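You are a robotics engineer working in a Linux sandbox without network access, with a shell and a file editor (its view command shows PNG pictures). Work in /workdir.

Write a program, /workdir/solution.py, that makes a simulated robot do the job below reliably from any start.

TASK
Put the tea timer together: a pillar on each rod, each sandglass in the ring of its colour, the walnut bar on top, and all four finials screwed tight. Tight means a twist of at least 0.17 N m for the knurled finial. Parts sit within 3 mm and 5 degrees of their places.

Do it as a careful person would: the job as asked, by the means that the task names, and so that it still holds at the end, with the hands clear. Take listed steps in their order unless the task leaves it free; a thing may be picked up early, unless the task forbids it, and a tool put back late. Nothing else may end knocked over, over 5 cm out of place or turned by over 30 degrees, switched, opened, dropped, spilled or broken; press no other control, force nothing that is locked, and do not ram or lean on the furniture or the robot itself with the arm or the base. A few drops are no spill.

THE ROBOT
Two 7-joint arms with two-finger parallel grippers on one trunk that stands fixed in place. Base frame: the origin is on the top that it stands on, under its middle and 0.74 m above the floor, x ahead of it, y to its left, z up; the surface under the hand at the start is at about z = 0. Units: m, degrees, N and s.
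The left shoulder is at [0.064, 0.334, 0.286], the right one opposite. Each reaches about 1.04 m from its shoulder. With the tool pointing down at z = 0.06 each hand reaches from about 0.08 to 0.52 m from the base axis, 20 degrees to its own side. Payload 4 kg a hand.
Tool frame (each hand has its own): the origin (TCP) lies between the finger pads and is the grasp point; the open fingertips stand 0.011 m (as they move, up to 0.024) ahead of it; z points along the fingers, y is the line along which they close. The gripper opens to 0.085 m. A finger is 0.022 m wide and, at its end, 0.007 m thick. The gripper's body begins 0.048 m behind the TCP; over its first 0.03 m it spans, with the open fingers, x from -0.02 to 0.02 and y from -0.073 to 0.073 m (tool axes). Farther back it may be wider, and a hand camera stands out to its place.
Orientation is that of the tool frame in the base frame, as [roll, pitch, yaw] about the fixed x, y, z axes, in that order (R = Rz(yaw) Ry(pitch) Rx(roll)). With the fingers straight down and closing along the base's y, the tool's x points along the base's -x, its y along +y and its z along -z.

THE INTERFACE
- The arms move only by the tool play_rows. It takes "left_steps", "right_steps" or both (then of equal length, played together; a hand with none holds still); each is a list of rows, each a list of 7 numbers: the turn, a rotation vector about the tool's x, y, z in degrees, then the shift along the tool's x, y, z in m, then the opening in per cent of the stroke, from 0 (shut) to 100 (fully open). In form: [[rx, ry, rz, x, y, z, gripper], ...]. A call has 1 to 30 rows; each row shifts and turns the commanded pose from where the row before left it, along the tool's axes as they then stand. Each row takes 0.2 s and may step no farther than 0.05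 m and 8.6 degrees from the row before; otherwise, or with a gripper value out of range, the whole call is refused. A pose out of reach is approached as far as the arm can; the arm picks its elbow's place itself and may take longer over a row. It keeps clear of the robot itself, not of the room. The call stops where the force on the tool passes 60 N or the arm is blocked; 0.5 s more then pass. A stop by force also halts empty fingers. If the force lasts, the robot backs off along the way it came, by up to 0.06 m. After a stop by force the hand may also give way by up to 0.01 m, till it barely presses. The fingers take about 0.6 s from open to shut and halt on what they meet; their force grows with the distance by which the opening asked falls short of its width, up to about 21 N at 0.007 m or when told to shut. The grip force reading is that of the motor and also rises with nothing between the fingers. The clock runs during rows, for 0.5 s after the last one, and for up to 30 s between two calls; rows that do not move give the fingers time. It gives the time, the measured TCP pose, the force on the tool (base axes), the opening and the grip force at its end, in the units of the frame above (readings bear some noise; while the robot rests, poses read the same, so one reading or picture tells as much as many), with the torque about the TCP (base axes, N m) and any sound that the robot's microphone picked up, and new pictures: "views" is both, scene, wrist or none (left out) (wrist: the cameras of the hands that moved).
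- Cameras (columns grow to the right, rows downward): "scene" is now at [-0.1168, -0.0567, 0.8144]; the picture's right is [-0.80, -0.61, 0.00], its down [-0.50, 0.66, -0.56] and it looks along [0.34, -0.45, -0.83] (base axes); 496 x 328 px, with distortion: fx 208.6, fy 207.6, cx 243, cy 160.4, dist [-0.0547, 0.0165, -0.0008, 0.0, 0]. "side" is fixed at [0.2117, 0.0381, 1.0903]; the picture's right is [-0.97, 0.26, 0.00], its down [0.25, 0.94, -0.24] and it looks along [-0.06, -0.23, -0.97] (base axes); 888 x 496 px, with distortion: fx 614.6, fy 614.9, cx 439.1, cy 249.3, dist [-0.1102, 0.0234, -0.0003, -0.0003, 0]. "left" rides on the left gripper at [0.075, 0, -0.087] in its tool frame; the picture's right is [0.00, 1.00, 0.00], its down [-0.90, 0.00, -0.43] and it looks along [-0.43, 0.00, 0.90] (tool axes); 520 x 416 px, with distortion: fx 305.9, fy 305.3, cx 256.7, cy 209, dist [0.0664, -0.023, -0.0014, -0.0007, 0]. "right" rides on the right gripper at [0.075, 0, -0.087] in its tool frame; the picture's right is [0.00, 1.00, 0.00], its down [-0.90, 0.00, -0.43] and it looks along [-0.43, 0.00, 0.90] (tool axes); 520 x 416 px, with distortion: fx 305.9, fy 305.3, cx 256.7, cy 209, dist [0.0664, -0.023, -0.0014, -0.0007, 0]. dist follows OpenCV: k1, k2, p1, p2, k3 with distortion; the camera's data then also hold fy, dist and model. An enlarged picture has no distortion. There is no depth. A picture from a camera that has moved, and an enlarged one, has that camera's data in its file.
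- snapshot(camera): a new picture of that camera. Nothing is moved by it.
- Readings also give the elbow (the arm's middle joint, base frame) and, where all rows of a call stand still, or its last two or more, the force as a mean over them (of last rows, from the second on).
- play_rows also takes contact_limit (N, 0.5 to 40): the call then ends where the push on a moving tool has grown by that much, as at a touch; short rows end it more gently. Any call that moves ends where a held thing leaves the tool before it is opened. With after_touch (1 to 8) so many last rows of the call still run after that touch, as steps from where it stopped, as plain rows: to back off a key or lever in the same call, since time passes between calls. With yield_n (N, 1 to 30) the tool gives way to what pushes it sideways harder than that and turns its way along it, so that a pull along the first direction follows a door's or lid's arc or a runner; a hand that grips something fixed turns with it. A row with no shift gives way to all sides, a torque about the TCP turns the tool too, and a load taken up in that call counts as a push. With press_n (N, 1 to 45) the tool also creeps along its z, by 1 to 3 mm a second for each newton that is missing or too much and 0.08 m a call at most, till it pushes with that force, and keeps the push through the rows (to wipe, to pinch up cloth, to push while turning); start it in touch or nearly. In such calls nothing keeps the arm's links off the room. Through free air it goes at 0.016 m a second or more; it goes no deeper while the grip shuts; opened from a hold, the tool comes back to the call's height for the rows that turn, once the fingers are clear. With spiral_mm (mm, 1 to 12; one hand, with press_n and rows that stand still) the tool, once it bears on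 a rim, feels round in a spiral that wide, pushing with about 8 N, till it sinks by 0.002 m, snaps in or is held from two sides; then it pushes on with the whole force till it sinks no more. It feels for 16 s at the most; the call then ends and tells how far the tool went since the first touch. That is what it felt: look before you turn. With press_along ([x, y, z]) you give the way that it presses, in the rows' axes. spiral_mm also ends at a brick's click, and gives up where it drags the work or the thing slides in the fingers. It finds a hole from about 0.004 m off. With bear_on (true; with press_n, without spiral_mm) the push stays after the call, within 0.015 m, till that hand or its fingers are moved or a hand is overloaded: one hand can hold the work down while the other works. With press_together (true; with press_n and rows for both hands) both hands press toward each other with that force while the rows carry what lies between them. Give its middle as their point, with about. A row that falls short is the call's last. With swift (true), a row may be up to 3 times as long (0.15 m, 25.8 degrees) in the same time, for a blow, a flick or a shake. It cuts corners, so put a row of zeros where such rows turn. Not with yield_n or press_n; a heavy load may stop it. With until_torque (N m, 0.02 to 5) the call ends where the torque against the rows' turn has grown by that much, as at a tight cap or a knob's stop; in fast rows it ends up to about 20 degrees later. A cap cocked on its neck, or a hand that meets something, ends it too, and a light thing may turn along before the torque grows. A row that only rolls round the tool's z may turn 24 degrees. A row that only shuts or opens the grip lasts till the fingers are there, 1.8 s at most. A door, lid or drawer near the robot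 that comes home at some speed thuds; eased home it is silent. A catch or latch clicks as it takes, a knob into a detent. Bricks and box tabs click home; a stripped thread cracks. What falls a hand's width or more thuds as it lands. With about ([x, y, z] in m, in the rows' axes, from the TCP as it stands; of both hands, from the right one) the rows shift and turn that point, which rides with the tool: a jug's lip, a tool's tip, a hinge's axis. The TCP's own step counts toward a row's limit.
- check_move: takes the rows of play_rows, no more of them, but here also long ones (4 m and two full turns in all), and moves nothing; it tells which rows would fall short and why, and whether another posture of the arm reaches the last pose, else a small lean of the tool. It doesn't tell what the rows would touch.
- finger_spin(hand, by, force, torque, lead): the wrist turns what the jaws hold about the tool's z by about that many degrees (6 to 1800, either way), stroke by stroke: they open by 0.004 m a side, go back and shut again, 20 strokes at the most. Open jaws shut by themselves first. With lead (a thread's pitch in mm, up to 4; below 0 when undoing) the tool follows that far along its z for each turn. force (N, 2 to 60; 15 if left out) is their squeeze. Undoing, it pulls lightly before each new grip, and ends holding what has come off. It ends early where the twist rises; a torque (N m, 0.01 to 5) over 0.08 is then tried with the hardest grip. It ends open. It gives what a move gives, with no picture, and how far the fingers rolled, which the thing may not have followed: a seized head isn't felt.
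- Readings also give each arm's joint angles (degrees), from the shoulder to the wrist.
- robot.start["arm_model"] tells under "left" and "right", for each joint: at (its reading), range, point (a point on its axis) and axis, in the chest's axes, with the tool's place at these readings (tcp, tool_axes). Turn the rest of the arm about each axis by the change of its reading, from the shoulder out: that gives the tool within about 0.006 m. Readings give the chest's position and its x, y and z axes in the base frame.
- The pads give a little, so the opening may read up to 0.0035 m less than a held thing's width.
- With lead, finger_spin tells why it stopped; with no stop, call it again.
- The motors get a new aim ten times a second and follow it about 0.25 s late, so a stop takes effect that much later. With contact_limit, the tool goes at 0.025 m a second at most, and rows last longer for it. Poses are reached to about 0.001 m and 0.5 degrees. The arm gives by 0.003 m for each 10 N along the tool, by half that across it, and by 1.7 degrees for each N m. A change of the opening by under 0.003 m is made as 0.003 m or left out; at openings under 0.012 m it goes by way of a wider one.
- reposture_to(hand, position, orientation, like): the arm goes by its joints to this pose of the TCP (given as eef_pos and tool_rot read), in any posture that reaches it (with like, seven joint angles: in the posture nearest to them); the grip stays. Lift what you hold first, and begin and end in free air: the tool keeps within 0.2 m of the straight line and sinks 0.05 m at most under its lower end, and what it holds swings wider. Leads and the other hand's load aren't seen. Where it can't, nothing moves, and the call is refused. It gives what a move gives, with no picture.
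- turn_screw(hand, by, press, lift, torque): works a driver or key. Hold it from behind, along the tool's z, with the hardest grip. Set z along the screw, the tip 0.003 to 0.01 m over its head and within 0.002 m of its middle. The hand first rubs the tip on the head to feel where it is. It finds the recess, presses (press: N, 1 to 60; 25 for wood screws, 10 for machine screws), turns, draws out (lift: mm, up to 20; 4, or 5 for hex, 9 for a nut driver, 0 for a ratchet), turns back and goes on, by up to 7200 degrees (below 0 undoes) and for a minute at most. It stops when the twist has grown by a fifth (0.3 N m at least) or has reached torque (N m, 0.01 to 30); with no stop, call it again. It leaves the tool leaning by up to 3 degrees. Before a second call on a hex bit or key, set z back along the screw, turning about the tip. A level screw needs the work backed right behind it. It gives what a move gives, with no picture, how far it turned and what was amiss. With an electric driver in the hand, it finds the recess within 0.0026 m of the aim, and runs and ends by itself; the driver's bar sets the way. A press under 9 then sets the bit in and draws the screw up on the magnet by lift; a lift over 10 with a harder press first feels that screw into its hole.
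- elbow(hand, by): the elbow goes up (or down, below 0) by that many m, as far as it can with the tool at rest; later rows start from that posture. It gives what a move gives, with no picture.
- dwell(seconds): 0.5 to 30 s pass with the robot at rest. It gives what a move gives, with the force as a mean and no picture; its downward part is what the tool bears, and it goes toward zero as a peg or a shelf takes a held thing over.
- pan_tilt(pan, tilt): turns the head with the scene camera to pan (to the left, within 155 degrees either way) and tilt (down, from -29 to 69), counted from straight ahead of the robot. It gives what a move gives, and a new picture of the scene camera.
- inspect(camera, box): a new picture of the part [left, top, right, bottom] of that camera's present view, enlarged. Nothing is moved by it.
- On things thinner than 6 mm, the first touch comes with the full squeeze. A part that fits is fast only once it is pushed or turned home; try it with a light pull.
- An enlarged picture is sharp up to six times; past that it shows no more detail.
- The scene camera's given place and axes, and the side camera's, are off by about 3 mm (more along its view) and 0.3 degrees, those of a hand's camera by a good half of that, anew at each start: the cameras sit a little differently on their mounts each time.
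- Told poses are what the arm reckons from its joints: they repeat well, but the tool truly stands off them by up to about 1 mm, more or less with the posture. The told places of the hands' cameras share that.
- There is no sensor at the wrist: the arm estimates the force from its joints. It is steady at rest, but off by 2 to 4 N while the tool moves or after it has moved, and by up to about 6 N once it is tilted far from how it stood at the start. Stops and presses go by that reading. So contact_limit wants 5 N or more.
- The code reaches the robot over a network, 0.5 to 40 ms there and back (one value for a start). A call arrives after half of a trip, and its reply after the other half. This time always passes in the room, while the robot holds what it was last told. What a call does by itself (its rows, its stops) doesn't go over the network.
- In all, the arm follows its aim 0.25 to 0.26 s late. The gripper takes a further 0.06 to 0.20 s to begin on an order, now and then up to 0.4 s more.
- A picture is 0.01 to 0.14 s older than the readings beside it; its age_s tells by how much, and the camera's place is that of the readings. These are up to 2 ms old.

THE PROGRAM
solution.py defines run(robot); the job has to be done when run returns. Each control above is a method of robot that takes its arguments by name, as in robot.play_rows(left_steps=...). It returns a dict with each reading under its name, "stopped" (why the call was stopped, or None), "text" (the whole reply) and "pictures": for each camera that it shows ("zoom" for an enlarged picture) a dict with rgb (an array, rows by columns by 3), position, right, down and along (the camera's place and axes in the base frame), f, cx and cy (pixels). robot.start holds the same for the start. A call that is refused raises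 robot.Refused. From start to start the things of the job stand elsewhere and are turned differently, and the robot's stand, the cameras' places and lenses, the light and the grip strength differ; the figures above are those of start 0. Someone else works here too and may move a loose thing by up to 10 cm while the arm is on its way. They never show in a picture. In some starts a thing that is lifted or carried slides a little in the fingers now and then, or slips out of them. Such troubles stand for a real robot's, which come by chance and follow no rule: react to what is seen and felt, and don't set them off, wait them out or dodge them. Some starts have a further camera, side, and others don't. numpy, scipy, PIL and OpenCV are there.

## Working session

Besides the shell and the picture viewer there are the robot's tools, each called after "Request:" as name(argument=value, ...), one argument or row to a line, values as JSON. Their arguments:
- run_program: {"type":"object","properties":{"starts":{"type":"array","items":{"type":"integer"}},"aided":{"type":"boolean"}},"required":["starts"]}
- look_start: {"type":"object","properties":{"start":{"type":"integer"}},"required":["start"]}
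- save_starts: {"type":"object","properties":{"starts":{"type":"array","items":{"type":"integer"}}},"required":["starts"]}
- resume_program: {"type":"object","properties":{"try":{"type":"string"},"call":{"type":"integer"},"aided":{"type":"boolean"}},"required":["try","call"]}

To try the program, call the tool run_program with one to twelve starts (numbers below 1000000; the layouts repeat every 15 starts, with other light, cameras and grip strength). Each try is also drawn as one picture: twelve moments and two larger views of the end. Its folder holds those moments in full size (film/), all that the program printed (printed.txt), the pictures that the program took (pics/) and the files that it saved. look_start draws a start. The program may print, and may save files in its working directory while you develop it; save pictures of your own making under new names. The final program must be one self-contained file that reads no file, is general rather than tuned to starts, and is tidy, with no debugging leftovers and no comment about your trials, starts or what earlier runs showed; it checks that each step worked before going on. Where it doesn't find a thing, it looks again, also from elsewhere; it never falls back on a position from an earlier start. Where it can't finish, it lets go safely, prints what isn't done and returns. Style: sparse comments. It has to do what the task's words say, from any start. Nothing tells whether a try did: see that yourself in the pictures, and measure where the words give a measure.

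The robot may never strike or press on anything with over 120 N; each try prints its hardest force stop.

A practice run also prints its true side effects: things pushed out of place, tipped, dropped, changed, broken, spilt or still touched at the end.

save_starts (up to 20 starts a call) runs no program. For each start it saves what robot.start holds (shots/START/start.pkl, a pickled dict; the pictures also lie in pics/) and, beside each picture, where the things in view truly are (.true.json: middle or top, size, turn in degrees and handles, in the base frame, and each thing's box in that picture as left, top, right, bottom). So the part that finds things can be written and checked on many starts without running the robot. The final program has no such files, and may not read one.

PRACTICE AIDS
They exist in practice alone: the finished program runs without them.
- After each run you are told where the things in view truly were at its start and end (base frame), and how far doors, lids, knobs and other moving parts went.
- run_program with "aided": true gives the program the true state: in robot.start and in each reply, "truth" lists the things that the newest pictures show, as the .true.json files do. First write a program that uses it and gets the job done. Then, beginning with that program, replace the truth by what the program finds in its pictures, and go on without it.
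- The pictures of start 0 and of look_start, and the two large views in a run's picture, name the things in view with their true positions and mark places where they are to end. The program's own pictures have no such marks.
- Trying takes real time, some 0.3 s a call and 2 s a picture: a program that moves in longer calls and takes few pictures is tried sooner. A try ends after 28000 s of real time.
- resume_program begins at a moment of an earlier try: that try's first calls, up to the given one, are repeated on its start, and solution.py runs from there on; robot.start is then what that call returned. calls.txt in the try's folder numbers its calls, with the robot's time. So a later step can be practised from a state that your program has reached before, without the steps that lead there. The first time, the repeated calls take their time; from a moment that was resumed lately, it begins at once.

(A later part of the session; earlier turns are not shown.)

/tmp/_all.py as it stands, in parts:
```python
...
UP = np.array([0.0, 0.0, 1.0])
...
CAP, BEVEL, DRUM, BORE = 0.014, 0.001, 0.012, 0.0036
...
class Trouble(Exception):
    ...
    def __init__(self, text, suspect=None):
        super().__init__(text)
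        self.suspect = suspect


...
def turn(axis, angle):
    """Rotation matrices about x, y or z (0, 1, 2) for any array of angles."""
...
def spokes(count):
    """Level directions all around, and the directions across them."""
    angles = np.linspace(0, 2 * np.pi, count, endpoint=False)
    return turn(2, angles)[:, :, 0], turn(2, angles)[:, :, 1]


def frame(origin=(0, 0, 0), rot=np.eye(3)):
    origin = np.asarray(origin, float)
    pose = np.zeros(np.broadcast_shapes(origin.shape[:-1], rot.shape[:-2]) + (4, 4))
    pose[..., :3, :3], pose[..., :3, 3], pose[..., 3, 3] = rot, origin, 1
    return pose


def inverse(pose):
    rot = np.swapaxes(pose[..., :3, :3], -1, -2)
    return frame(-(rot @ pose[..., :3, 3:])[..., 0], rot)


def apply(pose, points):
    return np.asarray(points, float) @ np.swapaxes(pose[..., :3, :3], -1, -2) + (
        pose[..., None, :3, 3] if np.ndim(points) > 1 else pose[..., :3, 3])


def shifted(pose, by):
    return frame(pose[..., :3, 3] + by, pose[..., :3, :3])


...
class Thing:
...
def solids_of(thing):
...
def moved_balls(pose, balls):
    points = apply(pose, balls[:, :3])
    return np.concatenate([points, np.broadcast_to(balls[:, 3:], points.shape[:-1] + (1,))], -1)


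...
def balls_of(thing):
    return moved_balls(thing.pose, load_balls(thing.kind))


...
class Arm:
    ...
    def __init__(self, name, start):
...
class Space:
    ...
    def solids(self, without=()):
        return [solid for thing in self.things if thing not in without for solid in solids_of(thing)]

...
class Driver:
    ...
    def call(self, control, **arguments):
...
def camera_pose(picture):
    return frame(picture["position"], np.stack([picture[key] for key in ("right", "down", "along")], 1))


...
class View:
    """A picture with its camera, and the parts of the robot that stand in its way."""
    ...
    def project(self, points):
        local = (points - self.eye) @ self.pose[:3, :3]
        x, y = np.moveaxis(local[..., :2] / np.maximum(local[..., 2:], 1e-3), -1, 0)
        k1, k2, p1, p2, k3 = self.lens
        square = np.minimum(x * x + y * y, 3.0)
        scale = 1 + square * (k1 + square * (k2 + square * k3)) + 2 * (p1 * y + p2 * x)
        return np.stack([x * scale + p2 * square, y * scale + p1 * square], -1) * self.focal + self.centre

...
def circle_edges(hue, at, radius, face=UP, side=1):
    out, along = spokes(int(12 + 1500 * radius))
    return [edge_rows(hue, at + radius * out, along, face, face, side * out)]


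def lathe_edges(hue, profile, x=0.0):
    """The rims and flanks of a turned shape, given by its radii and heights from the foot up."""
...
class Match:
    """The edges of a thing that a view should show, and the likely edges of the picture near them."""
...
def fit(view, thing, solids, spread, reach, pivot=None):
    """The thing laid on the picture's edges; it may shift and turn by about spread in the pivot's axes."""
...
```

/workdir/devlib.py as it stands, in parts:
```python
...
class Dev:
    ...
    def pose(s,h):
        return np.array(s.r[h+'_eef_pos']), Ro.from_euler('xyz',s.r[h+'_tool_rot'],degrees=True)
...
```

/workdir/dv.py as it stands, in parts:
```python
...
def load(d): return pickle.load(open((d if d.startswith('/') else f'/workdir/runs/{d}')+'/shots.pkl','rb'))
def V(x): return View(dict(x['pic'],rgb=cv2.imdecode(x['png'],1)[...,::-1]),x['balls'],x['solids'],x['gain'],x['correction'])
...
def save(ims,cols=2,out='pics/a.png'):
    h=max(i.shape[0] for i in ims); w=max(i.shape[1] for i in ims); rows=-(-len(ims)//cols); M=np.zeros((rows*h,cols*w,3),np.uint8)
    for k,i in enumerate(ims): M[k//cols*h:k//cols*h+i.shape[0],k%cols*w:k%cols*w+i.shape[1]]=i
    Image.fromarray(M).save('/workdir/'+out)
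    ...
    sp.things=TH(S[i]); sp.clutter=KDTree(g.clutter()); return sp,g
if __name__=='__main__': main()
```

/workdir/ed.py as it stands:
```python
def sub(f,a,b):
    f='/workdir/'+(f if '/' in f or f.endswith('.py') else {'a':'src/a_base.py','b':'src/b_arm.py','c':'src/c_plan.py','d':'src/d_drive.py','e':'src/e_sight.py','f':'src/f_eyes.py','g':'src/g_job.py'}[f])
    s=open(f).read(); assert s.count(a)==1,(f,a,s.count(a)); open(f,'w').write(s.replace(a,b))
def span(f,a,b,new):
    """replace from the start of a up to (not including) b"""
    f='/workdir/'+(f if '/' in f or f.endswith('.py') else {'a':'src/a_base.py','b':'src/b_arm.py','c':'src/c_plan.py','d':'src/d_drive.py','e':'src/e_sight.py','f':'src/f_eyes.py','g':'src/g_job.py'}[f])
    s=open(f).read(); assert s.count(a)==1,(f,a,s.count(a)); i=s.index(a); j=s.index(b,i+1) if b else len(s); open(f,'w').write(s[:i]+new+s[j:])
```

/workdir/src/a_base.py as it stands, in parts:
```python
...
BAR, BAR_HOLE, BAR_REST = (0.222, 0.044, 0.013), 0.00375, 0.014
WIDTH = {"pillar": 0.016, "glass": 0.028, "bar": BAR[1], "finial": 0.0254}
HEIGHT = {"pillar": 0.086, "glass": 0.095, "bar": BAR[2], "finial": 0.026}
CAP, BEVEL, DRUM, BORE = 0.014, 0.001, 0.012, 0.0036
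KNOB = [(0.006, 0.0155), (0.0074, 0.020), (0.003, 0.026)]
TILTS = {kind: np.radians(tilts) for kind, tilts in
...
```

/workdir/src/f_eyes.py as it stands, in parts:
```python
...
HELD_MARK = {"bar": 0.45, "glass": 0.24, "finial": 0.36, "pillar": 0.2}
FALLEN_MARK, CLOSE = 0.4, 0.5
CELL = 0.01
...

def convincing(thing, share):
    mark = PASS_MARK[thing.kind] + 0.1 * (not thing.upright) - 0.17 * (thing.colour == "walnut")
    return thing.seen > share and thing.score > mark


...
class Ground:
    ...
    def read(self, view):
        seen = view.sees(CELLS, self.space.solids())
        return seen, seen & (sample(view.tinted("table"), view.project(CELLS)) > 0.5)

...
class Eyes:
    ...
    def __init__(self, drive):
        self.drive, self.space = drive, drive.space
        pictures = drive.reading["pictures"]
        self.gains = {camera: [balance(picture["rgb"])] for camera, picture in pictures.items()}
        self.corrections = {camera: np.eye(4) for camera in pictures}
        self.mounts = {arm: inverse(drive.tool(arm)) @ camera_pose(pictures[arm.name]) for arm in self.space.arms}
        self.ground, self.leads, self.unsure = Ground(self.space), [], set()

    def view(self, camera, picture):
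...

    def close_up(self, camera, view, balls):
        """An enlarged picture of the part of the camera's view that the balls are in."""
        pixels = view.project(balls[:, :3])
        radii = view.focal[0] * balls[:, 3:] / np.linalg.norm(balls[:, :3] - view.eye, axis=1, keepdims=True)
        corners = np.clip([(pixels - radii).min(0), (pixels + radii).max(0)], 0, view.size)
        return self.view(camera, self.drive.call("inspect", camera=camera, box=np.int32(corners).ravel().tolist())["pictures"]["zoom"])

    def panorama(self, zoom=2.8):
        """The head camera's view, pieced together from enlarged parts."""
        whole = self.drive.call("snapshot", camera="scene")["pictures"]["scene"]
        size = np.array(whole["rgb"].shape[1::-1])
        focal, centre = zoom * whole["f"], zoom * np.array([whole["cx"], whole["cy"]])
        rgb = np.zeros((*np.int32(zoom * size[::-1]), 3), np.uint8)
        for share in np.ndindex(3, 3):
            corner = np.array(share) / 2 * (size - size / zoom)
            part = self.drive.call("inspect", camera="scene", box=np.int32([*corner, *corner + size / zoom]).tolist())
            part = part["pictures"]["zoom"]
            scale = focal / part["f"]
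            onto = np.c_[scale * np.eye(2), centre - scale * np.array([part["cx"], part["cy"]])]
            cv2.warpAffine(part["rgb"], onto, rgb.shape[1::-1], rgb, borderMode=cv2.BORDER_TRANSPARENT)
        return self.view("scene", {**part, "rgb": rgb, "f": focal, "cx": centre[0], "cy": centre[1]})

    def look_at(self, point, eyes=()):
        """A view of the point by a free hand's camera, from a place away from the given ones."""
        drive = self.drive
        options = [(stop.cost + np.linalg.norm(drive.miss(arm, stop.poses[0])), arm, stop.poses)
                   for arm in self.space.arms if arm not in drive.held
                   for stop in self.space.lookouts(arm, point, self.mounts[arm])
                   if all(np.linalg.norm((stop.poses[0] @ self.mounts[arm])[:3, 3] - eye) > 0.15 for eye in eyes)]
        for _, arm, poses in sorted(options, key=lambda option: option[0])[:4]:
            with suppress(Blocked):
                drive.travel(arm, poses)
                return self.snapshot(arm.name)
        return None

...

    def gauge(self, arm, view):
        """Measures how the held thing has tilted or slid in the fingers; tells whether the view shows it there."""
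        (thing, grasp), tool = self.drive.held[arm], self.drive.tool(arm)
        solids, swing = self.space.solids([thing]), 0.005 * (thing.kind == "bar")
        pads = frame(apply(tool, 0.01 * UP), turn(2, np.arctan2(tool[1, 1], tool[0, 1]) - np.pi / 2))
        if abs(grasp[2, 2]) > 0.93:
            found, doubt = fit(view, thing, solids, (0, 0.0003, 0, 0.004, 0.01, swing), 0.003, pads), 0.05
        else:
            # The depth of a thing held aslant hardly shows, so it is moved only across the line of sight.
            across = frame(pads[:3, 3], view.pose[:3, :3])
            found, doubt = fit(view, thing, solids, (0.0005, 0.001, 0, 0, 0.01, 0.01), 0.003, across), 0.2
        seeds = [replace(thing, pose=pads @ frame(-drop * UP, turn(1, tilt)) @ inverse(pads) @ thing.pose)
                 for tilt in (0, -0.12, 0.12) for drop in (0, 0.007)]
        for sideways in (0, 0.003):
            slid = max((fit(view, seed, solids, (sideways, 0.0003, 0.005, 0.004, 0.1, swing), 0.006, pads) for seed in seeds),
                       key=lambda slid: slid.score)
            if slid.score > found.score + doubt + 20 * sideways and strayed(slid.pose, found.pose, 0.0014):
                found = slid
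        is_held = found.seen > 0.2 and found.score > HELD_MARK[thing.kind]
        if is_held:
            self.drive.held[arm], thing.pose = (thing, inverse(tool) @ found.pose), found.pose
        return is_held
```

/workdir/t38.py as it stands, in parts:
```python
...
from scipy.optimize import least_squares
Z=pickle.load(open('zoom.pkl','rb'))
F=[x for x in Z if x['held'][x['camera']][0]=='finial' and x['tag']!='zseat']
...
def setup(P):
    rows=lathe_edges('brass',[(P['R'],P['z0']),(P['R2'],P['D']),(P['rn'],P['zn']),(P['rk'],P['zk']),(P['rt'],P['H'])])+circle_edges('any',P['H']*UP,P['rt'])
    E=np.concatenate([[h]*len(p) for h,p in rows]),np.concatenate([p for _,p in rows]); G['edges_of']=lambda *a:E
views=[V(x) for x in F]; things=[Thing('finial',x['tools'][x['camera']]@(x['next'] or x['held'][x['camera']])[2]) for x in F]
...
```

```bash
cd /workdir && cat > t40.py <<'E'
from dv import *
Z=pickle.load(open('zoom.pkl','rb')); G=Match.__init__.__globals__; orig=G['edges_of']
def model(rows):
    E=np.concatenate([[h]*len(p) for h,p in rows]),np.concatenate([p for _,p in rows]); G['edges_of']=lambda k,*a:E if k=='finial' else orig(k,*a)
def rel(x,t,g0):
    tool=x['tools'][x['camera']]; t0=tool@g0; R=turn(2,np.arctan2(tool[1,1],tool[0,1])+np.pi/2)
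    ax=t.pose[:3,2]@R; a0=t0[:3,2]@R
    return np.r_[(t.at-t0[:3,3])@R*1e3,np.degrees(ax-a0)[:2],t.score,t.seen]
def series(kind):
    out=[]
    for x in Z:
        k,c,g=x['held'][x['camera']]
        if k!=kind: continue
        if x['tag']=='ztake': out.append([])
        out[-1].append(x)
    return out
def main(kind,show):
    steps=[];first=[]
    for s in series(kind):
        g0=s[0]['held'][s[0]['camera']][2]; rs=[]
        for x in s:
            k,c,g=x['next'] if x['next'] and x['tag']!='zseat' else x['held'][x['camera']]; tool=x['tools'][x['camera']]; v=V(x); t=Thing(k,tool@g,c)
            pads=frame(apply(tool,.01*UP),turn(2,np.arctan2(tool[1,1],tool[0,1])-np.pi/2))
            t=max((fit(v,replace(t,pose=shifted(t.pose,d*UP)),[],(.002,.0005,.003,.01,.05,0),.003,pads) for d in(0,.002,-.002)),key=lambda t:t.score); rs.append(rel(x,t,g0))
        if show: print(s[0]['run'],s[0]['camera'][0],' | '.join(' '.join(f'{a:.1f}' for a in r[[0,1,2,3]])+f' {r[5]:.2f}' for r in rs))
        first.append(rs[0]); steps+=list(np.diff(rs[:3],axis=0))
    mad=lambda a:1.48*np.median(np.abs(a-np.median(a,0)),0)
    print('first',np.median(first,0).round(2),mad(np.array(first)).round(2),'steps',mad(np.array(steps)).round(2))
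if __name__=='__main__':
    model(lathe_edges('brass',[(.0126,0),(.0126,.013)])+circle_edges('any',.026*UP,.003)); main('finial',0)
    model(lathe_edges('any',[(.0126,0),(.0126,.013),(.0053,.0157),(.0075,.0206),(.003,.026)])+circle_edges('any',.026*UP,.003)); main('finial',0)
    model(lathe_edges('brass',[(.0126,0),(.0126,.013),(.0053,.0157),(.0075,.0206),(.003,.026)])+circle_edges('any',.026*UP,.003)); main('finial',1)
    main('pillar',1); main('glass',1)
E
python3 t40.py | cut -c1-200
```

```text
first [ 0.2  -0.21  0.05 -0.33  0.1   0.76  0.74] [0.43 0.2  0.31 0.19 0.11 0.05 0.03] steps [0.33 0.32 0.27 0.1  0.07 0.05 0.03]
first [ 0.27 -0.2   0.11 -0.37  0.08  0.89  0.82] [0.37 0.2  0.3  0.25 0.2  0.02 0.02] steps [0.3  0.32 0.27 0.11 0.05 0.02 0.02]
start62 r 0.6 -0.5 -0.3 -0.4 0.66 | 0.6 -0.4 0.0 -0.3 0.65 | 0.3 -0.1 0.1 -0.3 0.68 | -0.7 -0.2 0.2 2.2 0.62 | -1.0 -0.0 0.4 2.9 0.57
start62 r 0.7 0.0 0.4 -0.5 0.78 | 0.2 -0.1 0.6 -0.4 0.67 | 0.5 0.1 0.5 -0.4 0.67 | -0.6 0.1 0.8 -0.1 0.65
start62 r 0.0 -0.0 -0.0 -0.3 0.71 | 0.4 -0.3 0.4 -0.4 0.77 | -0.1 -0.1 0.4 -0.3 0.79 | 0.0 0.1 0.5 -0.1 0.75
start62 r 0.2 -0.0 0.4 -0.4 0.78 | -0.0 -0.3 0.3 -0.4 0.72 | 0.1 -0.0 0.6 -0.5 0.80 | -0.2 -0.2 0.4 0.7 0.74
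start63 r -0.0 -0.3 0.2 -0.3 0.76 | 0.2 -0.3 0.2 -0.1 0.72 | -0.3 -0.3 0.4 -0.1 0.74 | -0.5 -0.3 0.0 0.9 0.74
start63 r -0.3 -0.3 0.1 -0.3 0.73 | -0.2 -0.3 0.1 0.0 0.70 | 0.1 -0.4 0.4 -0.3 0.69 | 0.0 -0.3 0.0 -0.1 0.67
start63 r 0.7 -0.3 -2.6 0.5 0.75 | 0.2 -0.8 -6.8 1.7 0.74 | 0.2 -0.3 -7.8 1.6 0.77 | -0.1 -0.4 -7.3 2.2 0.72
start63 r -0.1 -0.3 0.3 -0.4 0.78 | -0.3 -0.5 -1.3 2.3 0.75 | -0.4 -0.1 -1.0 2.3 0.80 | -0.5 -0.5 -1.1 2.9 0.69
start64 r 0.3 -0.3 0.0 -0.2 0.68 | 0.4 -0.1 -0.0 -0.4 0.65 | 0.0 -0.2 -0.1 -0.2 0.66 | -0.1 -0.1 0.0 -0.1 0.64
start64 r -0.1 0.2 0.3 -0.7 0.77 | 0.2 -0.2 -3.0 -1.0 0.80 | -0.0 -0.1 -3.2 -1.0 0.82 | 0.2 -0.2 -2.8 0.1 0.77
start64 r 0.5 -0.0 0.1 -0.5 0.78
start64 r 0.3 -0.1 0.1 -0.4 0.80 | 0.6 0.1 0.4 -0.5 0.74 | 0.1 -0.1 0.4 -0.4 0.73 | -0.4 0.2 0.7 2.1 0.70 | -0.8 0.1 0.5 2.9 0.69
start64 r 0.4 0.1 0.1 -0.5 0.78 | 0.1 -0.5 0.2 -0.5 0.74 | 0.5 0.0 0.7 -0.6 0.80 | 0.4 0.0 0.5 -0.3 0.73
start68 l -0.1 -0.2 -0.5 -0.2 0.63 | 0.1 -0.5 0.1 -0.1 0.60 | -0.0 -0.3 0.2 0.1 0.69 | -0.6 -0.6 0.2 0.8 0.58
start68 l 0.3 -0.1 -0.2 -0.2 0.70 | 0.4 -0.5 -0.1 -0.1 0.65 | 0.4 0.0 0.1 -0.1 0.68 | 0.1 -0.2 0.2 0.6 0.61
start68 l -0.0 -0.4 0.0 -0.5 0.67 | 0.1 -0.6 0.1 -0.4 0.74 | 0.2 -0.1 0.1 -0.4 0.78 | 0.2 -0.0 -0.1 0.1 0.73
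start68 l -0.5 -0.4 -0.9 -0.6 0.55 | -0.6 -0.4 -0.4 -0.4 0.54 | -0.6 -0.4 -0.5 -0.5 0.57 | -0.6 -0.2 -0.6 0.3 0.57 | -0.6 -0.2 -0.1 1.7 0.59
start69 l -0.2 -0.2 0.2 -0.4 0.72 | 0.2 -0.6 0.4 -0.0 0.72 | 0.2 -0.7 0.3 -0.3 0.71 | -0.6 -0.6 0.5 0.9 0.66
start69 l 0.3 -0.2 0.5 -0.4 0.79 | 1.0 -0.2 0.4 -0.7 0.78 | 1.0 -0.5 -0.0 -0.6 0.76 | 0.7 -0.3 0.4 0.9 0.74 | 0.0 -0.5 1.5 -0.2 0.65
start69 r 1.0 -0.1 0.4 0.2 0.66 | 0.8 0.5 0.6 0.2 0.66 | 0.7 -0.6 0.4 0.1 0.64 | 0.8 0.2 0.5 0.3 0.66
start69 r 0.9 0.1 0.3 0.2 0.69 | 1.1 -0.2 0.4 0.3 0.71 | 1.4 -0.1 0.5 0.4 0.69 | 0.7 -0.3 0.4 0.2 0.71
start71 l 0.3 -0.3 0.4 -0.2 0.70 | 0.6 -0.4 0.3 -0.2 0.64 | 0.1 0.2 0.5 -0.1 0.68 | -0.5 -0.3 0.4 0.1 0.67
start71 l 0.2 -0.2 -0.4 -0.2 0.65 | -0.1 0.1 -0.3 -0.2 0.69 | 0.1 0.2 -0.0 -0.3 0.68 | -0.2 0.1 0.1 1.1 0.71 | -0.6 -0.2 0.8 1.5 0.65
start71 l 0.1 -0.2 0.0 -0.2 0.71 | -0.2 -0.1 0.5 -0.4 0.75 | 0.1 0.3 0.1 -0.3 0.72 | -0.2 -0.4 -1.1 0.2 0.72 | -0.3 -0.2 -1.8 -1.1 0.78
start71 l 0.2 -0.1 0.1 -0.4 0.79 | 0.2 0.2 -0.0 -0.2 0.80 | 0.5 -0.0 0.4 -0.3 0.80 | 0.1 -0.2 0.5 0.2 0.76
first [ 0.23 -0.19  0.08 -0.35  0.09  0.72  0.82] [0.4  0.2  0.34 0.18 0.16 0.08 0.02] steps [0.31 0.32 0.26 0.12 0.06 0.04 0.02]
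start62 r -0.1 -0.2 0.1 -0.1 0.61 | -0.1 -0.1 0.1 -0.0 0.58 | -0.2 -0.3 0.3 -0.1 0.58 | 0.1 -0.4 0.1 -0.0 0.45
start62 l -0.4 -0.8 -0.3 -0.1 0.77 | -0.5 -0.7 -0.2 -0.1 0.57 | -0.4 -0.4 -0.3 -0.1 0.57 | -0.6 -0.6 -0.0 0.1 0.51
start62 r 0.6 0.1 -0.2 -0.1 0.66 | 1.0 0.2 0.0 -0.1 0.53 | 0.7 -0.2 0.3 -0.0 0.52 | 1.0 -0.2 0.3 -0.5 0.57
start62 l -1.4 -0.4 -0.6 0.1 0.60 | -1.2 -0.3 0.1 0.1 0.70 | -0.9 -0.0 -0.2 0.0 0.72 | -1.4 -0.2 -0.5 0.4 0.51
start63 r -0.3 0.0 -0.4 0.0 0.62 | -0.2 -0.4 -0.4 0.0 0.59 | -0.4 -0.1 0.2 0.0 0.59 | -0.2 -0.5 -0.3 0.0 0.41
start63 l -0.5 0.2 -1.1 -0.1 0.60 | 0.0 -0.0 -0.8 -0.2 0.56 | -0.2 0.1 -0.4 -0.1 0.56 | -0.2 -0.4 -0.9 -0.3 0.54
start63 r -0.2 -0.5 0.1 0.1 0.72 | 0.2 -0.2 0.1 0.0 0.52 | -0.2 -0.3 0.1 0.1 0.51 | 0.1 -0.7 -0.1 0.0 0.59
start63 l -0.2 -0.4 -0.3 0.1 0.67 | -0.5 -0.6 -0.5 -0.1 0.72 | 0.1 -0.6 -0.6 -0.1 0.68 | 0.6 -0.3 -0.1 -0.5 0.53
start64 r -0.3 0.4 -0.9 -0.1 0.61 | -0.3 0.2 -0.4 -0.0 0.58 | 0.0 0.4 -0.6 -0.1 0.56 | -0.3 -0.0 -0.4 0.3 0.42
start64 l -0.8 -0.6 -1.1 -0.1 0.66 | -0.8 -0.6 -0.3 0.1 0.45 | -0.8 -0.5 -0.6 0.0 0.45 | -1.1 -0.5 -1.2 0.2 0.40
start64 l -0.6 -0.2 -0.9 0.0 0.59 | -1.1 -0.5 -1.2 -0.1 0.53 | -0.9 -0.5 -1.2 -0.2 0.55 | -1.6 -0.6 -1.4 0.2 0.55
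start64 r -0.2 0.1 0.0 -0.1 0.65 | -0.2 0.4 0.2 0.0 0.51 | 0.1 0.3 0.3 0.1 0.50 | -0.0 -0.1 0.1 -0.1 0.56
start68 r -0.1 -0.2 0.0 -0.0 0.75 | -0.3 -0.3 0.7 -0.1 0.59 | -0.4 0.1 0.0 -0.1 0.58 | -0.5 0.3 0.1 -0.1 0.60
start68 r -0.0 0.2 -0.3 -0.2 0.67 | -0.2 -0.0 -0.3 -0.0 0.56 | 0.1 -0.2 -0.1 -0.1 0.59 | 0.0 0.0 0.1 -0.1 0.58
start68 r 0.1 -0.3 -0.1 0.1 0.56 | 0.0 0.3 -0.2 -0.1 0.59 | 0.4 0.3 -0.4 -0.0 0.61 | 0.3 0.2 -0.1 0.1 0.56
start68 r -0.2 -0.3 -0.2 0.4 0.55 | 0.2 0.1 -0.6 0.1 0.71 | 0.1 -0.2 -0.5 0.1 0.71 | 0.3 0.1 -0.7 -0.3 0.61
start69 r -0.5 -0.0 -0.2 0.0 0.69 | 0.2 -0.2 -0.5 -0.1 0.57 | -0.6 -0.0 -1.7 0.8 0.55 | -0.1 0.1 -1.2 0.3 0.51
start69 r -0.2 -0.5 -0.2 0.0 0.65 | -0.1 0.3 -0.5 -0.1 0.58 | -0.3 -0.3 -0.4 -0.0 0.57 | -0.4 -0.0 -0.1 0.2 0.48
start69 l -0.3 -0.3 -0.6 -0.0 0.70 | -0.6 -0.4 -0.5 -0.1 0.60 | -0.5 -0.3 -0.4 -0.1 0.57 | -0.8 -0.3 -0.7 0.0 0.59
start69 l -0.0 -0.3 -0.1 -0.1 0.68
start69 l 0.6 -0.7 0.5 -0.0 0.62 | 0.3 -0.3 0.7 -0.3 0.54 | 0.2 -0.4 0.9 -0.3 0.56 | -0.6 -0.8 1.1 0.1 0.43
start71 r -0.5 -0.3 -0.6 -0.2 0.73 | -0.5 -0.4 -0.4 -0.1 0.58 | -0.4 -0.7 -0.2 -0.1 0.59 | -0.4 -0.4 0.1 -0.3 0.49
start71 r -0.2 -0.7 -0.0 -0.1 0.71 | -1.1 -0.7 -0.8 0.2 0.58 | -0.0 -0.5 -0.5 -0.2 0.60 | -0.7 -0.7 -0.5 0.3 0.52
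start71 r -0.4 0.0 -0.4 -0.2 0.55 | 0.1 0.0 -0.1 -0.2 0.58 | -0.3 -0.0 0.1 -0.2 0.57 | 1.8 -0.1 -0.3 -2.3 0.58 | 1.6 -0.5 -0.2 -2.1 0.52
start71 r 0.1 0.1 0.1 -0.1 0.60 | -0.0 -0.1 -0.3 -0.3 0.66 | 0.0 -0.3 -0.7 -0.3 0.63 | -0.4 -0.2 -0.2 0.0 0.65
first [-0.2  -0.33 -0.25 -0.06  0.08  0.65  0.77] [0.24 0.45 0.37 0.11 0.34 0.07 0.07] steps [0.31 0.25 0.31 0.1  0.06 0.05 0.02]
start62 l -0.4 -0.2 -0.3 0.6 0.78 | -1.0 -0.9 0.7 0.6 0.72 | -0.6 -0.8 -0.4 0.5 0.54 | -1.3 -0.4 -0.1 0.9 0.42
start62 r 0.0 -0.2 0.3 0.4 0.77 | -0.1 -0.2 0.5 0.4 0.85 | 0.1 -0.1 0.5 0.4 0.60 | -0.5 -0.3 0.5 0.5 0.44
start62 r 0.2 0.3 0.1 1.4 0.64 | 0.1 -0.3 0.6 1.3 0.68 | 0.4 -0.1 0.1 1.2 0.43 | -2.1 -0.2 0.1 1.7 0.34
start63 l -1.0 0.6 0.3 0.5 0.77 | -1.4 0.2 0.8 0.5 0.75 | -0.6 0.4 0.1 0.4 0.58 | -3.2 0.7 -0.2 1.9 0.46
start63 r -0.1 -0.6 0.6 0.8 0.80 | 0.1 -1.0 0.5 0.6 0.87 | 0.7 -1.1 0.7 0.6 0.56 | -2.2 -0.8 0.5 1.9 0.47
start63 l -3.4 -1.9 -0.9 2.4 0.54 | -3.8 -1.3 -0.5 2.4 0.51 | -0.6 -1.2 -0.6 0.1 0.41 | -0.6 -1.4 -0.6 0.3 0.37
start64 l -0.9 0.5 -1.5 0.0 0.67 | -4.4 0.5 -1.3 2.1 0.47 | -0.4 0.4 -1.0 -0.6 0.37 | -1.0 0.1 -1.2 -0.2 0.33
start64 l -0.3 0.1 -0.5 0.5 0.66 | -1.2 -0.3 -0.5 0.5 0.73 | -0.7 0.0 -1.1 0.2 0.52 | -1.0 -0.0 -0.7 0.5 0.40
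start64 r 0.2 0.4 0.6 1.3 0.79 | 0.1 0.4 0.6 1.4 0.78 | 0.9 -0.1 0.8 1.1 0.56 | 0.8 0.3 0.5 1.3 0.42
start68 l -0.6 -0.3 0.2 0.5 0.81 | -0.9 -0.7 -0.0 0.4 0.73 | -0.9 -0.8 0.4 0.6 0.48 | 0.6 -0.4 0.1 -0.5 0.38
start68 r -0.5 -1.1 0.9 1.1 0.84 | 0.1 -0.9 1.0 0.9 0.72 | 0.4 -0.9 0.8 0.8 0.44 | -1.6 -1.1 0.2 1.4 0.30
start68 l -0.8 -0.0 0.4 2.5 0.73 | -0.7 0.4 1.2 2.2 0.56 | -0.4 0.4 0.4 1.4 0.33 | -1.7 0.2 0.4 1.7 0.25
start69 l -0.0 0.7 0.5 0.5 0.77 | 0.1 0.5 0.8 0.3 0.81 | 0.3 0.3 0.6 0.2 0.48 | -0.1 -0.1 0.4 0.5 0.43
start69 r -0.0 0.9 0.5 0.8 0.74 | 0.4 0.5 0.6 1.0 0.77 | 0.0 0.5 0.6 0.9 0.45 | -0.8 0.5 0.6 1.4 0.37
start69 r -1.5 0.1 0.1 0.7 0.68 | -1.3 0.6 -2.3 0.8 0.68 | -1.2 0.3 -2.0 0.7 0.25 | -2.3 0.6 -2.4 1.1 0.23
start71 r 0.1 -0.5 0.4 0.5 0.75 | -0.4 -0.3 0.2 0.5 0.81 | -0.4 -0.8 0.4 0.6 0.56 | -2.8 -1.3 -0.3 1.7 0.37
start71 r -0.5 -0.3 0.7 0.5 0.72 | -0.3 -0.1 0.5 0.4 0.75 | -0.2 -0.2 0.3 0.5 0.51 | -1.5 -0.2 0.1 1.0 0.41
start71 r -0.8 -0.7 0.4 0.7 0.55 | -0.7 -1.1 0.4 0.6 0.65 | -2.8 -1.7 -0.1 1.9 0.36 | -0.1 -1.4 0.7 0.6 0.27
first [-0.45 -0.11  0.35  0.63 -0.06  0.74  0.84] [0.65 0.66 0.36 0.23 0.45 0.08 0.03] steps [0.41 0.39 0.36 0.16 0.13 0.18 0.02]
```

```bash
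cd /workdir && cat > t39.py <<'E'
from t40 import *
S=series('glass'); ims=[]
prof=[(.013,0),(.014,.001),(.014,.014),(.014,.081),(.014,.094),(.013,.095)]
for x in (S[1][0],S[5][0],S[11][1]):
    v=V(x); k,c,g=x['held'][x['camera']]; t=fit(v,Thing(k,x['tools'][x['camera']]@g,c),[],(.002,.002,.002,.01,.01,0),.002)
    im=cv2.resize((255*(np.clip(v.rgb,0,255)/255)**.65).astype(np.uint8),None,fx=2.4,fy=2.4,interpolation=cv2.INTER_CUBIC)
    for (r,z),c in zip(prof,[(0,255,0),(0,255,255),(255,0,255),(255,0,0),(0,0,255),(255,255,255)]):
        for p in v.project(apply(t.pose,r*spokes(50)[0]+z*UP)): cv2.circle(im,tuple(np.int32((p+.5)*2.4)),1,c,-1)
    ims.append(im[20:1000,340:920])
save(ims,3)
E
python3 t39.py
```

```text
(no output)
```

View /workdir/pics/a.png

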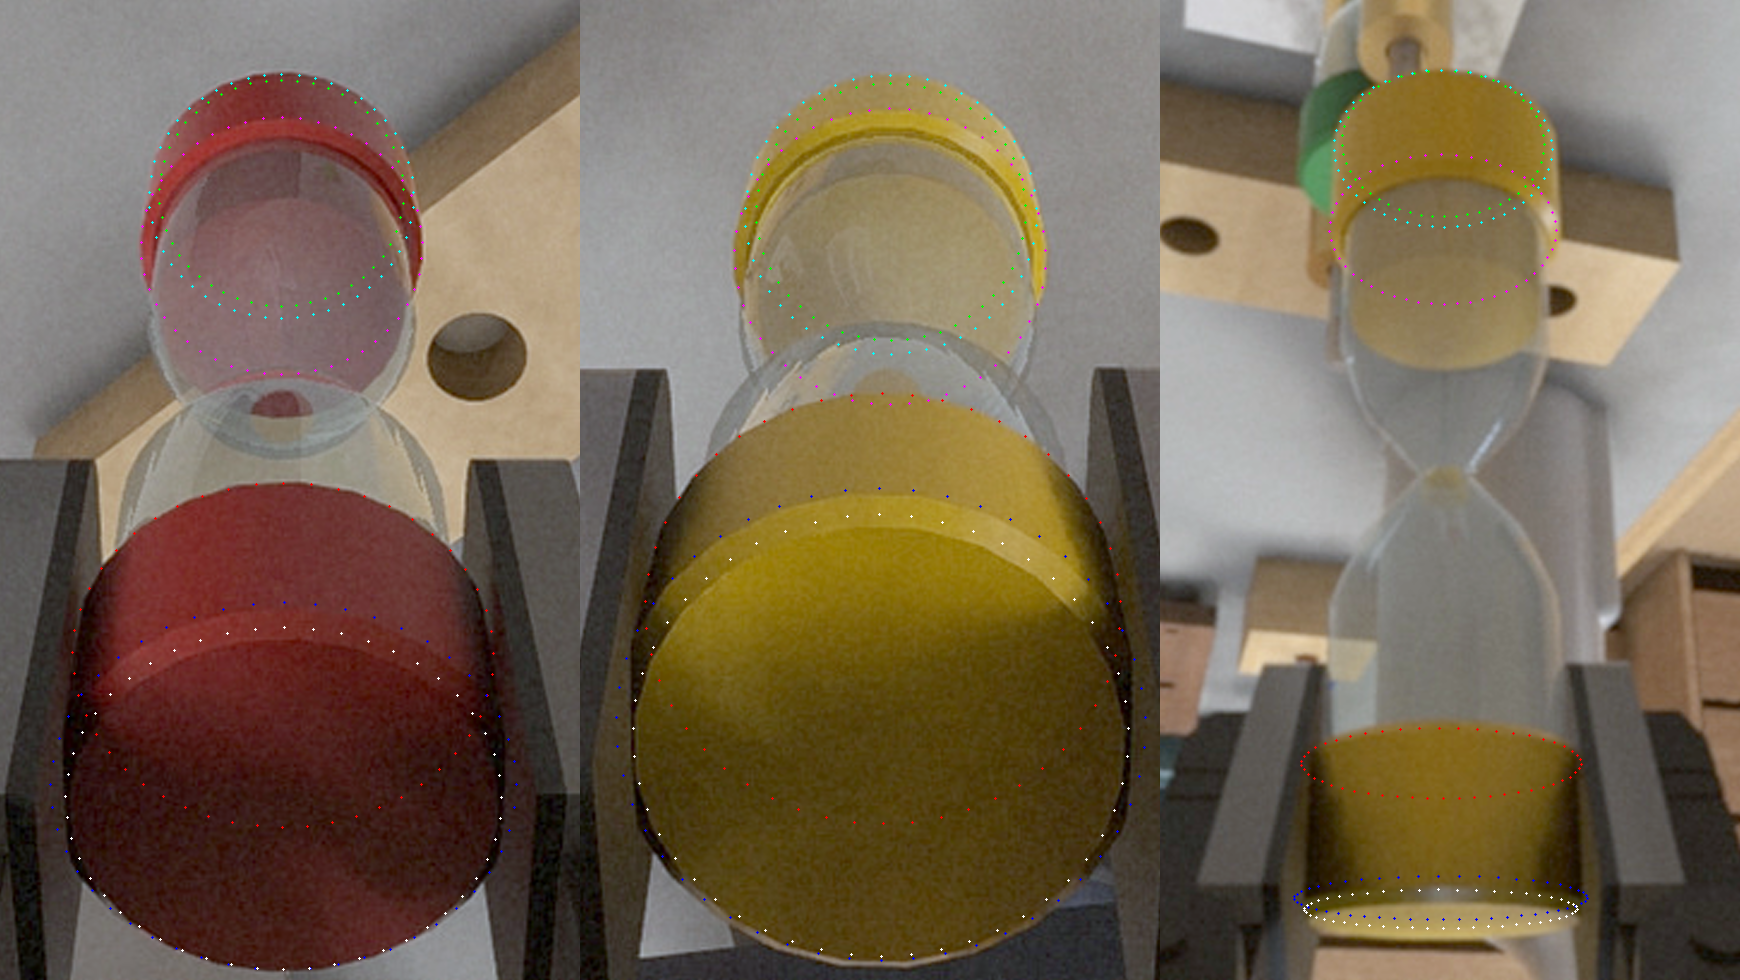

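```bash
cd /workdir && cat > t38.py <<'E'
from t40 import *
F=[x for s in series('glass') for x in s[:2]]
P=dict(R=.014,br=.0015,bz=.0015,C=.015)
def setup(P):
    cap=[(P['R']-P['br'],0),(P['R'],P['bz']),(P['R'],P['C'])]
    @cache
    def e(k,c,u):
        rows=lathe_edges(c,cap)+lathe_edges(c,[(r,.095-z) for r,z in cap[::-1]])
        return np.concatenate([[h]*len(p) for h,p in rows]),np.concatenate([p for _,p in rows])
    G['edges_of']=e
views=[V(x) for x in F]; things=[Thing('glass',x['tools'][x['camera']]@x['held'][x['camera']][2],x['held'][x['camera']][1]) for x in F]
def refit_all(things,reach): return [fit(v,t,[],(.002,.002,.002,.02,.02,0),reach) for v,t in zip(views,things)]
setup(P); T=refit_all(things,.002); print(np.mean([t.score for t in T]))
for it in range(2):
  for k in('C','br','bz','R'):
    sc=[]; ds=np.array([-2,-1,0,1,2])*(.0005 if k=='C' else .00025 if k!='R' else .0001)/(1+it)
    for d in ds: setup({**P,k:P[k]+d}); sc.append(np.mean([t.score for t in refit_all(T,.0012)]))
    P[k]+=ds[np.argmax(sc)]; print(k,round(P[k]*1e3,2),np.round(sc,3),flush=True)
  setup(P); T=refit_all(T,.001)
r=np.array([rel(x,t,x['held'][x['camera']][2]) for x,t in zip(F,T)][::2]); print(r.round(1))
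M=np.array([inverse(x['tools'][x['camera']])@V(x).told for x in Z if x['run']=='start62' and x['camera']=='right']); print(M[:,:3,3].std(0)*1e3, np.degrees(M[:,:3,2].std(0)))
E
python3 t38.py
```

```text
0.7161217388226638
C 15.0 [0.696 0.711 0.718 0.713 0.709]
br 1.0 [0.722 0.718 0.718 0.715 0.712]
bz 1.5 [0.721 0.722 0.722 0.718 0.717]
R 14.0 [0.715 0.719 0.722 0.719 0.716]
C 14.75 [0.721 0.725 0.724 0.723 0.72 ]
br 1.0 [0.694 0.723 0.725 0.721 0.72 ]
bz 1.5 [0.724 0.724 0.725 0.721 0.711]
R 14.05 [0.719 0.721 0.725 0.725 0.722]
[[-0.4 -0.2 -1.2 -0.1 -0.1  0.8  0.8]
 [ 0.  -0.2 -0.5 -0.3  0.2  0.8  0.8]
 [ 0.7  0.2  0.2  0.4  0.4  0.6  0.9]
 [-1.   0.6 -0.5 -0.2 -0.6  0.8  0.9]
 [-0.  -0.6 -0.2 -0.1  0.5  0.8  0.8]
 [ 0.1 -1.6 -1.  -0.2  0.5  0.6  0.9]
 [-0.9  0.5 -1.7 -0.3 -0.4  0.7  0.9]
 [-0.3  0.1 -1.4 -0.2 -0.4  0.7  0.9]
 [ 0.6  0.3  0.4  0.3  0.1  0.8  0.9]
 [-0.6 -0.3 -0.7 -0.1  0.1  0.8  0.8]
 [-0.3 -1.1  0.4 -0.   0.5  0.8  0.8]
 [-0.4  0.2  0.4  1.3 -0.7  0.7  0.8]
 [ 0.   0.6 -0.3 -0.2 -0.7  0.8  0.9]
 [ 0.1  0.9 -0.3 -0.1 -0.4  0.7  0.8]
 [-1.2  0.2 -0.5 -0.4 -0.3  0.7  0.8]
 [ 0.  -0.5 -0.6 -0.2  0.2  0.7  0.8]
 [-0.6 -0.3 -0.4 -0.2 -0.2  0.8  0.8]
 [-0.7 -0.7 -0.4 -0.3  0.3  0.6  0.8]]
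[0.1693 0.1977 0.1651] [0.0311 0.0394 0.016 ]
```

```bash
cd /workdir && python3 - <<'E'
from ed import *
sub('a','CAP, BEVEL, DRUM, BORE = 0.014, 0.001, 0.012, 0.0036\nKNOB = [(0.006, 0.0155), (0.0074, 0.020), (0.003, 0.026)]','CAP, BEVEL, DRUM, BORE = 0.015, 0.0014, 0.013, 0.0036\nKNOB = [(0.0053, 0.0157), (0.0075, 0.0206), (0.003, 0.026)]')
sub('a','"finial": 0.0254','"finial": 0.0252')
span('f','    def close_up(','    def panorama(','''    def close_up(self, arm, balls):
        """An enlarged picture by the hand's camera of some balls, given in the tool frame."""
        lens = self.lenses[arm]
        pixels = lens.project(balls[:, :3])
        radii = lens.focal[0] * balls[:, 3:] / np.linalg.norm(balls[:, :3] - lens.eye, axis=1, keepdims=True)
        corners = np.clip([(pixels - radii).min(0), (pixels + radii).max(0)], 0, lens.size)
        reply = self.drive.call("inspect", camera=arm.name, box=np.int32(corners).ravel().tolist())
        return self.view(arm.name, reply["pictures"]["zoom"])

''')
sub('f','''        self.mounts = {arm: inverse(drive.tool(arm)) @ camera_pose(pictures[arm.name]) for arm in self.space.arms}
''','''        self.lenses = {arm: View(pictures[arm.name], None, None) for arm in self.space.arms}
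        for arm, lens in self.lenses.items():
            lens.pose = inverse(drive.tool(arm)) @ lens.pose
''')
s=open('src/f_eyes.py').read().replace('self.mounts[arm]','self.lenses[arm].pose'); open('src/f_eyes.py','w').write(s)
span('f','    def gauge(',None,'''    def gauge(self, arm):
        """Measures how the held thing has tilted or slid in the fingers; tells whether it is seen there."""
        thing, tool = self.drive.held[arm][0], self.drive.tool(arm)
        balls = np.concatenate([balls_of(thing) + [0, 0, -drop, 0.008] for drop in (0, SLIDE[thing.kind])])
        found = in_fingers(self.close_up(arm, moved_balls(inverse(tool), balls)), thing, tool, self.space.solids([thing]))
        is_held = found.seen > 0.2 and found.score > HELD_MARK[thing.kind]
        if is_held:
            self.drive.held[arm], thing.pose = (thing, inverse(tool) @ found.pose), found.pose
        return is_held
''')
sub('f','''def convincing(''','''def in_fingers(view, thing, tool, solids):
    """A held thing fitted anew, free to slide and to swing between the pads."""
    pads = frame(apply(tool, 0.01 * UP), turn(2, np.arctan2(tool[1, 1], tool[0, 1]) - np.pi / 2))
    spread = (0.002, 0.0005, 0.003, 0.01, 0.05, 0.01 * (thing.kind == "bar" or not thing.upright))
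    seeds = [pads @ frame(-drop * UP, turn(1, tilt)) @ inverse(pads) @ thing.pose
             for tilt in (0, -0.09, 0.09, -0.2, 0.2) for drop in np.arange(-0.004, SLIDE[thing.kind], 0.004)]
    near = fit(view, thing, solids, spread, 0.002, pads)
    far = max((fit(view, replace(thing, pose=seed), solids, spread, 0.004, pads) for seed in seeds), key=lambda far: far.score)
    return far if far.score > near.score + 0.04 else near


def convincing(''')
sub('f','FALLEN_MARK, CLOSE','SLIDE = {"bar": 0.013, "glass": 0.025, "finial": 0.013, "pillar": 0.03}\nFALLEN_MARK, CLOSE')
E
cat > t41.py <<'E'
from t40 import *
import glob
rng=np.random.default_rng(0); kind=sys.argv[1]
if kind=='bar':
    F=[dict(x,run=d[9:],next=S[i+1]['held'].get(x['camera'])) for d in sorted(glob.glob('runs/02[67]_*')) for S in [load(d[5:])] for i,x in enumerate(S[:-1]) if x['held'].get(x['camera'],[0])[0]=='bar' and x['tag'] in('take','put','insert')]
else: F=[x for s in series(kind) for x in s]
F=F[::int(sys.argv[2])]; bad=0; t0=time.time(); refs=[]
for x in F:
    k,c,g=x['next'] if x['next'] and x['tag']!='zseat' else x['held'][x['camera']]; tool=x['tools'][x['camera']]; v=V(x); t=Thing(k,tool@g,c)
    sol=[s for u in TH(x) if np.linalg.norm(u.middle-t.middle)>.012 or u.kind!=k for s in solids_of(u)]
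    ref=in_fingers(v,t,tool,sol); r0=rel(x,ref,g); refs.append((x['tag'],r0))
    if np.abs(r0[:4]).max()>2: print('ref off',x['run'],x.get('i'),x['tag'],r0.round(2))
    pads=frame(apply(tool,.01*UP),turn(2,np.arctan2(tool[1,1],tool[0,1])-np.pi/2)); d=rng.uniform(0,1)**2*SLIDE[k]*.9; a=rng.normal()*.08
    p=in_fingers(v,replace(t,pose=pads@inverse(frame(-d*UP,turn(1,a)))@inverse(pads)@t.pose),tool,sol); r=rel(x,p,inverse(tool)@ref.pose)
    if np.abs(r[:4]).max()>.8: bad+=1; print('miss',x['run'],x.get('i'),x['tag'],round(d*1e3),round(np.degrees(a)),r.round(2),round(ref.score,2))
print(kind,len(F),'bad',bad,'s/fit',round((time.time()-t0)/len(F)/2,2))
for tag in sorted({t for t,_ in refs}): a=np.array([r for t,r in refs if t==tag]); print(tag,np.median(a,0).round(2),'sd',a.std(0).round(2),'min',a[:,5:].min(0).round(2))
E
export OMP_NUM_THREADS=1 OPENBLAS_NUM_THREADS=1; (python3 t41.py finial 1 > /tmp/a; python3 t41.py glass 1 >> /tmp/a) & (python3 t41.py pillar 2 >/tmp/b; python3 t41.py bar 1 >>/tmp/b); wait; cat /tmp/a /tmp/b | cut -c1-170
```

```text
ref off start62 146 ztake [ 0.66 -0.09 -0.11 -2.07  0.06  0.81  0.74]
ref off start63 150 ztake [-0.12 -0.14 -0.62 -2.3   0.19  0.79  0.74]
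miss start69 124 zseat 8 2 [-0.58  0.04 -0.2   4.04 -0.61  0.54  0.83] 0.63
finial 103 bad 1 s/fit 0.45
zinsert [ 0.55 -0.11  0.31 -0.8   0.05  0.73  0.76] sd [0.5  0.12 0.46 0.64 0.17 0.05 0.05] min [0.59 0.72]
zput [ 0.49 -0.15  0.1  -0.82  0.09  0.73  0.75] sd [0.41 0.11 0.35 0.58 0.18 0.05 0.05] min [0.6  0.74]
zseat [ 0.23 -0.15  0.15 -0.41  0.08  0.7   0.75] sd [0.48 0.21 0.53 0.35 0.1  0.05 0.04] min [0.6  0.72]
ztake [ 0.26 -0.12  0.01 -0.58  0.08  0.76  0.74] sd [0.33 0.1  0.35 0.63 0.19 0.05 0.04] min [0.61 0.72]
miss start62 70 zseat 8 4 [-2.31  0.18 -0.29  1.39 -0.1   0.59  0.46] 0.61
miss start62 87 ztake 17 -1 [ 0.39 -0.03  0.01 -1.26  0.07  0.65  0.84] 0.64
miss start63 76 zseat 11 -1 [-2.36 -0.04 -0.35  1.39  0.05  0.64  0.44] 0.65
ref off start63 88 zseat [-2.99 -0.49  0.13  1.77  0.26  0.67  0.36]
miss start63 88 zseat 20 7 [ 3.58  0.41  0.39 -2.11 -0.27  0.73  0.37] 0.67
miss start63 96 zput 8 4 [ 3.02 -0.19 11.43 -2.81 -0.05  0.53  0.67] 0.48
ref off start64 65 zput [-3.23 -0.43  0.29  1.78  0.16  0.48  0.81]
miss start64 65 zput 14 -6 [ 3.11  0.37 10.71 -4.42 -0.17  0.53  0.63] 0.48
miss start64 81 zseat 0 -2 [ 3.69 -0.47  0.58 -2.2   0.27  0.55  0.44] 0.55
ref off start68 81 zseat [-2.55 -0.21 -0.09  1.03  0.11  0.47  0.26]
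miss start68 81 zseat 11 3 [ 9.01  1.15 12.3  -7.26 -0.72  0.5   0.31] 0.47
miss start69 91 zseat 8 2 [ 1.12 -0.15  0.18 -0.63  0.1   0.55  0.4 ] 0.52
miss start69 101 zinsert 19 -3 [-2.47 -0.05 -0.46  1.24  0.01  0.48  0.32] 0.47
miss start69 103 zseat 16 3 [-2.64  0.15 -0.34  1.43 -0.11  0.44  0.2 ] 0.42
ref off start71 70 zseat [-2.71 -0.41 -0.42  1.22  0.09  0.49  0.39]
miss start71 70 zseat 18 -4 [ 6.86  0.84  1.13 -4.01 -0.44  0.57  0.44] 0.49
miss start71 82 zseat 2 2 [ 4.81  0.82  0.81 -2.91 -0.57  0.49  0.44] 0.5
glass 72 bad 13 s/fit 0.65
zinsert [ 0.53 -0.09  0.21 -0.49  0.03  0.64  0.53] sd [0.57 0.2  0.4  0.39 0.13 0.1  0.08] min [0.43 0.32]
zput [ 0.47 -0.16  0.26 -0.44  0.05  0.73  0.83] sd [0.91 0.13 0.41 0.66 0.14 0.11 0.04] min [0.48 0.75]
zseat [ 0.35 -0.1   0.04 -0.31 -0.01  0.52  0.4 ] sd [1.36 0.35 0.41 0.77 0.21 0.09 0.08] min [0.39 0.2 ]
ztake [ 0.42 -0.14  0.23 -0.31 -0.03  0.73  0.84] sd [0.29 0.16 0.34 0.56 0.19 0.08 0.04] min [0.55 0.78]
miss start63 26 ztake 0 6 [ 0.38 -2.21  0.14 -0.18  1.48  0.63  0.8 ] 0.6
miss start63 61 zinsert 13 -1 [-0.39  0.07 -0.81 -0.6  -0.04  0.68  0.86] 0.68
miss start64 31 zinsert 24 7 [-0.58  0.   -1.62 -0.68  0.01  0.45  0.82] 0.44
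pillar 49 bad 3 s/fit 0.85
zinsert [ 0.09 -0.11  0.15 -0.    0.03  0.57  0.75] sd [0.38 0.1  0.65 0.29 0.07 0.06 0.05] min [0.44 0.72]
zput [-0.33 -0.07 -0.28 -0.1   0.    0.58  0.82] sd [0.39 0.12 0.51 0.12 0.06 0.02 0.02] min [0.54 0.78]
zseat [-0.79 -0.49  0.04  0.05  0.04  0.51  0.66] sd [0.19 0.38 0.57 0.05 0.08 0.03 0.04] min [0.46 0.65]
ztake [-0.03 -0.23 -0.18 -0.13  0.05  0.65  0.76] sd [0.3  0.16 0.39 0.16 0.16 0.06 0.05] min [0.55 0.72]
ref off start69 None insert [-0.64  0.02 -2.3   0.06  0.16  0.73  0.55]
bar 43 bad 0 s/fit 0.53
insert [-0.18 -0.    0.14  0.08 -0.03  0.73  0.55] sd [0.27 0.23 0.69 0.12 0.07 0.04 0.02] min [0.66 0.5 ]
put [-0.07  0.01  0.21  0.12 -0.01  0.7   0.52] sd [0.2  0.17 0.2  0.12 0.11 0.05 0.06] min [0.64 0.39]
take [-0.26 -0.01  0.18  0.06 -0.02  0.74  0.55] sd [0.2  0.02 0.2  0.11 0.06 0.05 0.03] min [0.65 0.5 ]
```

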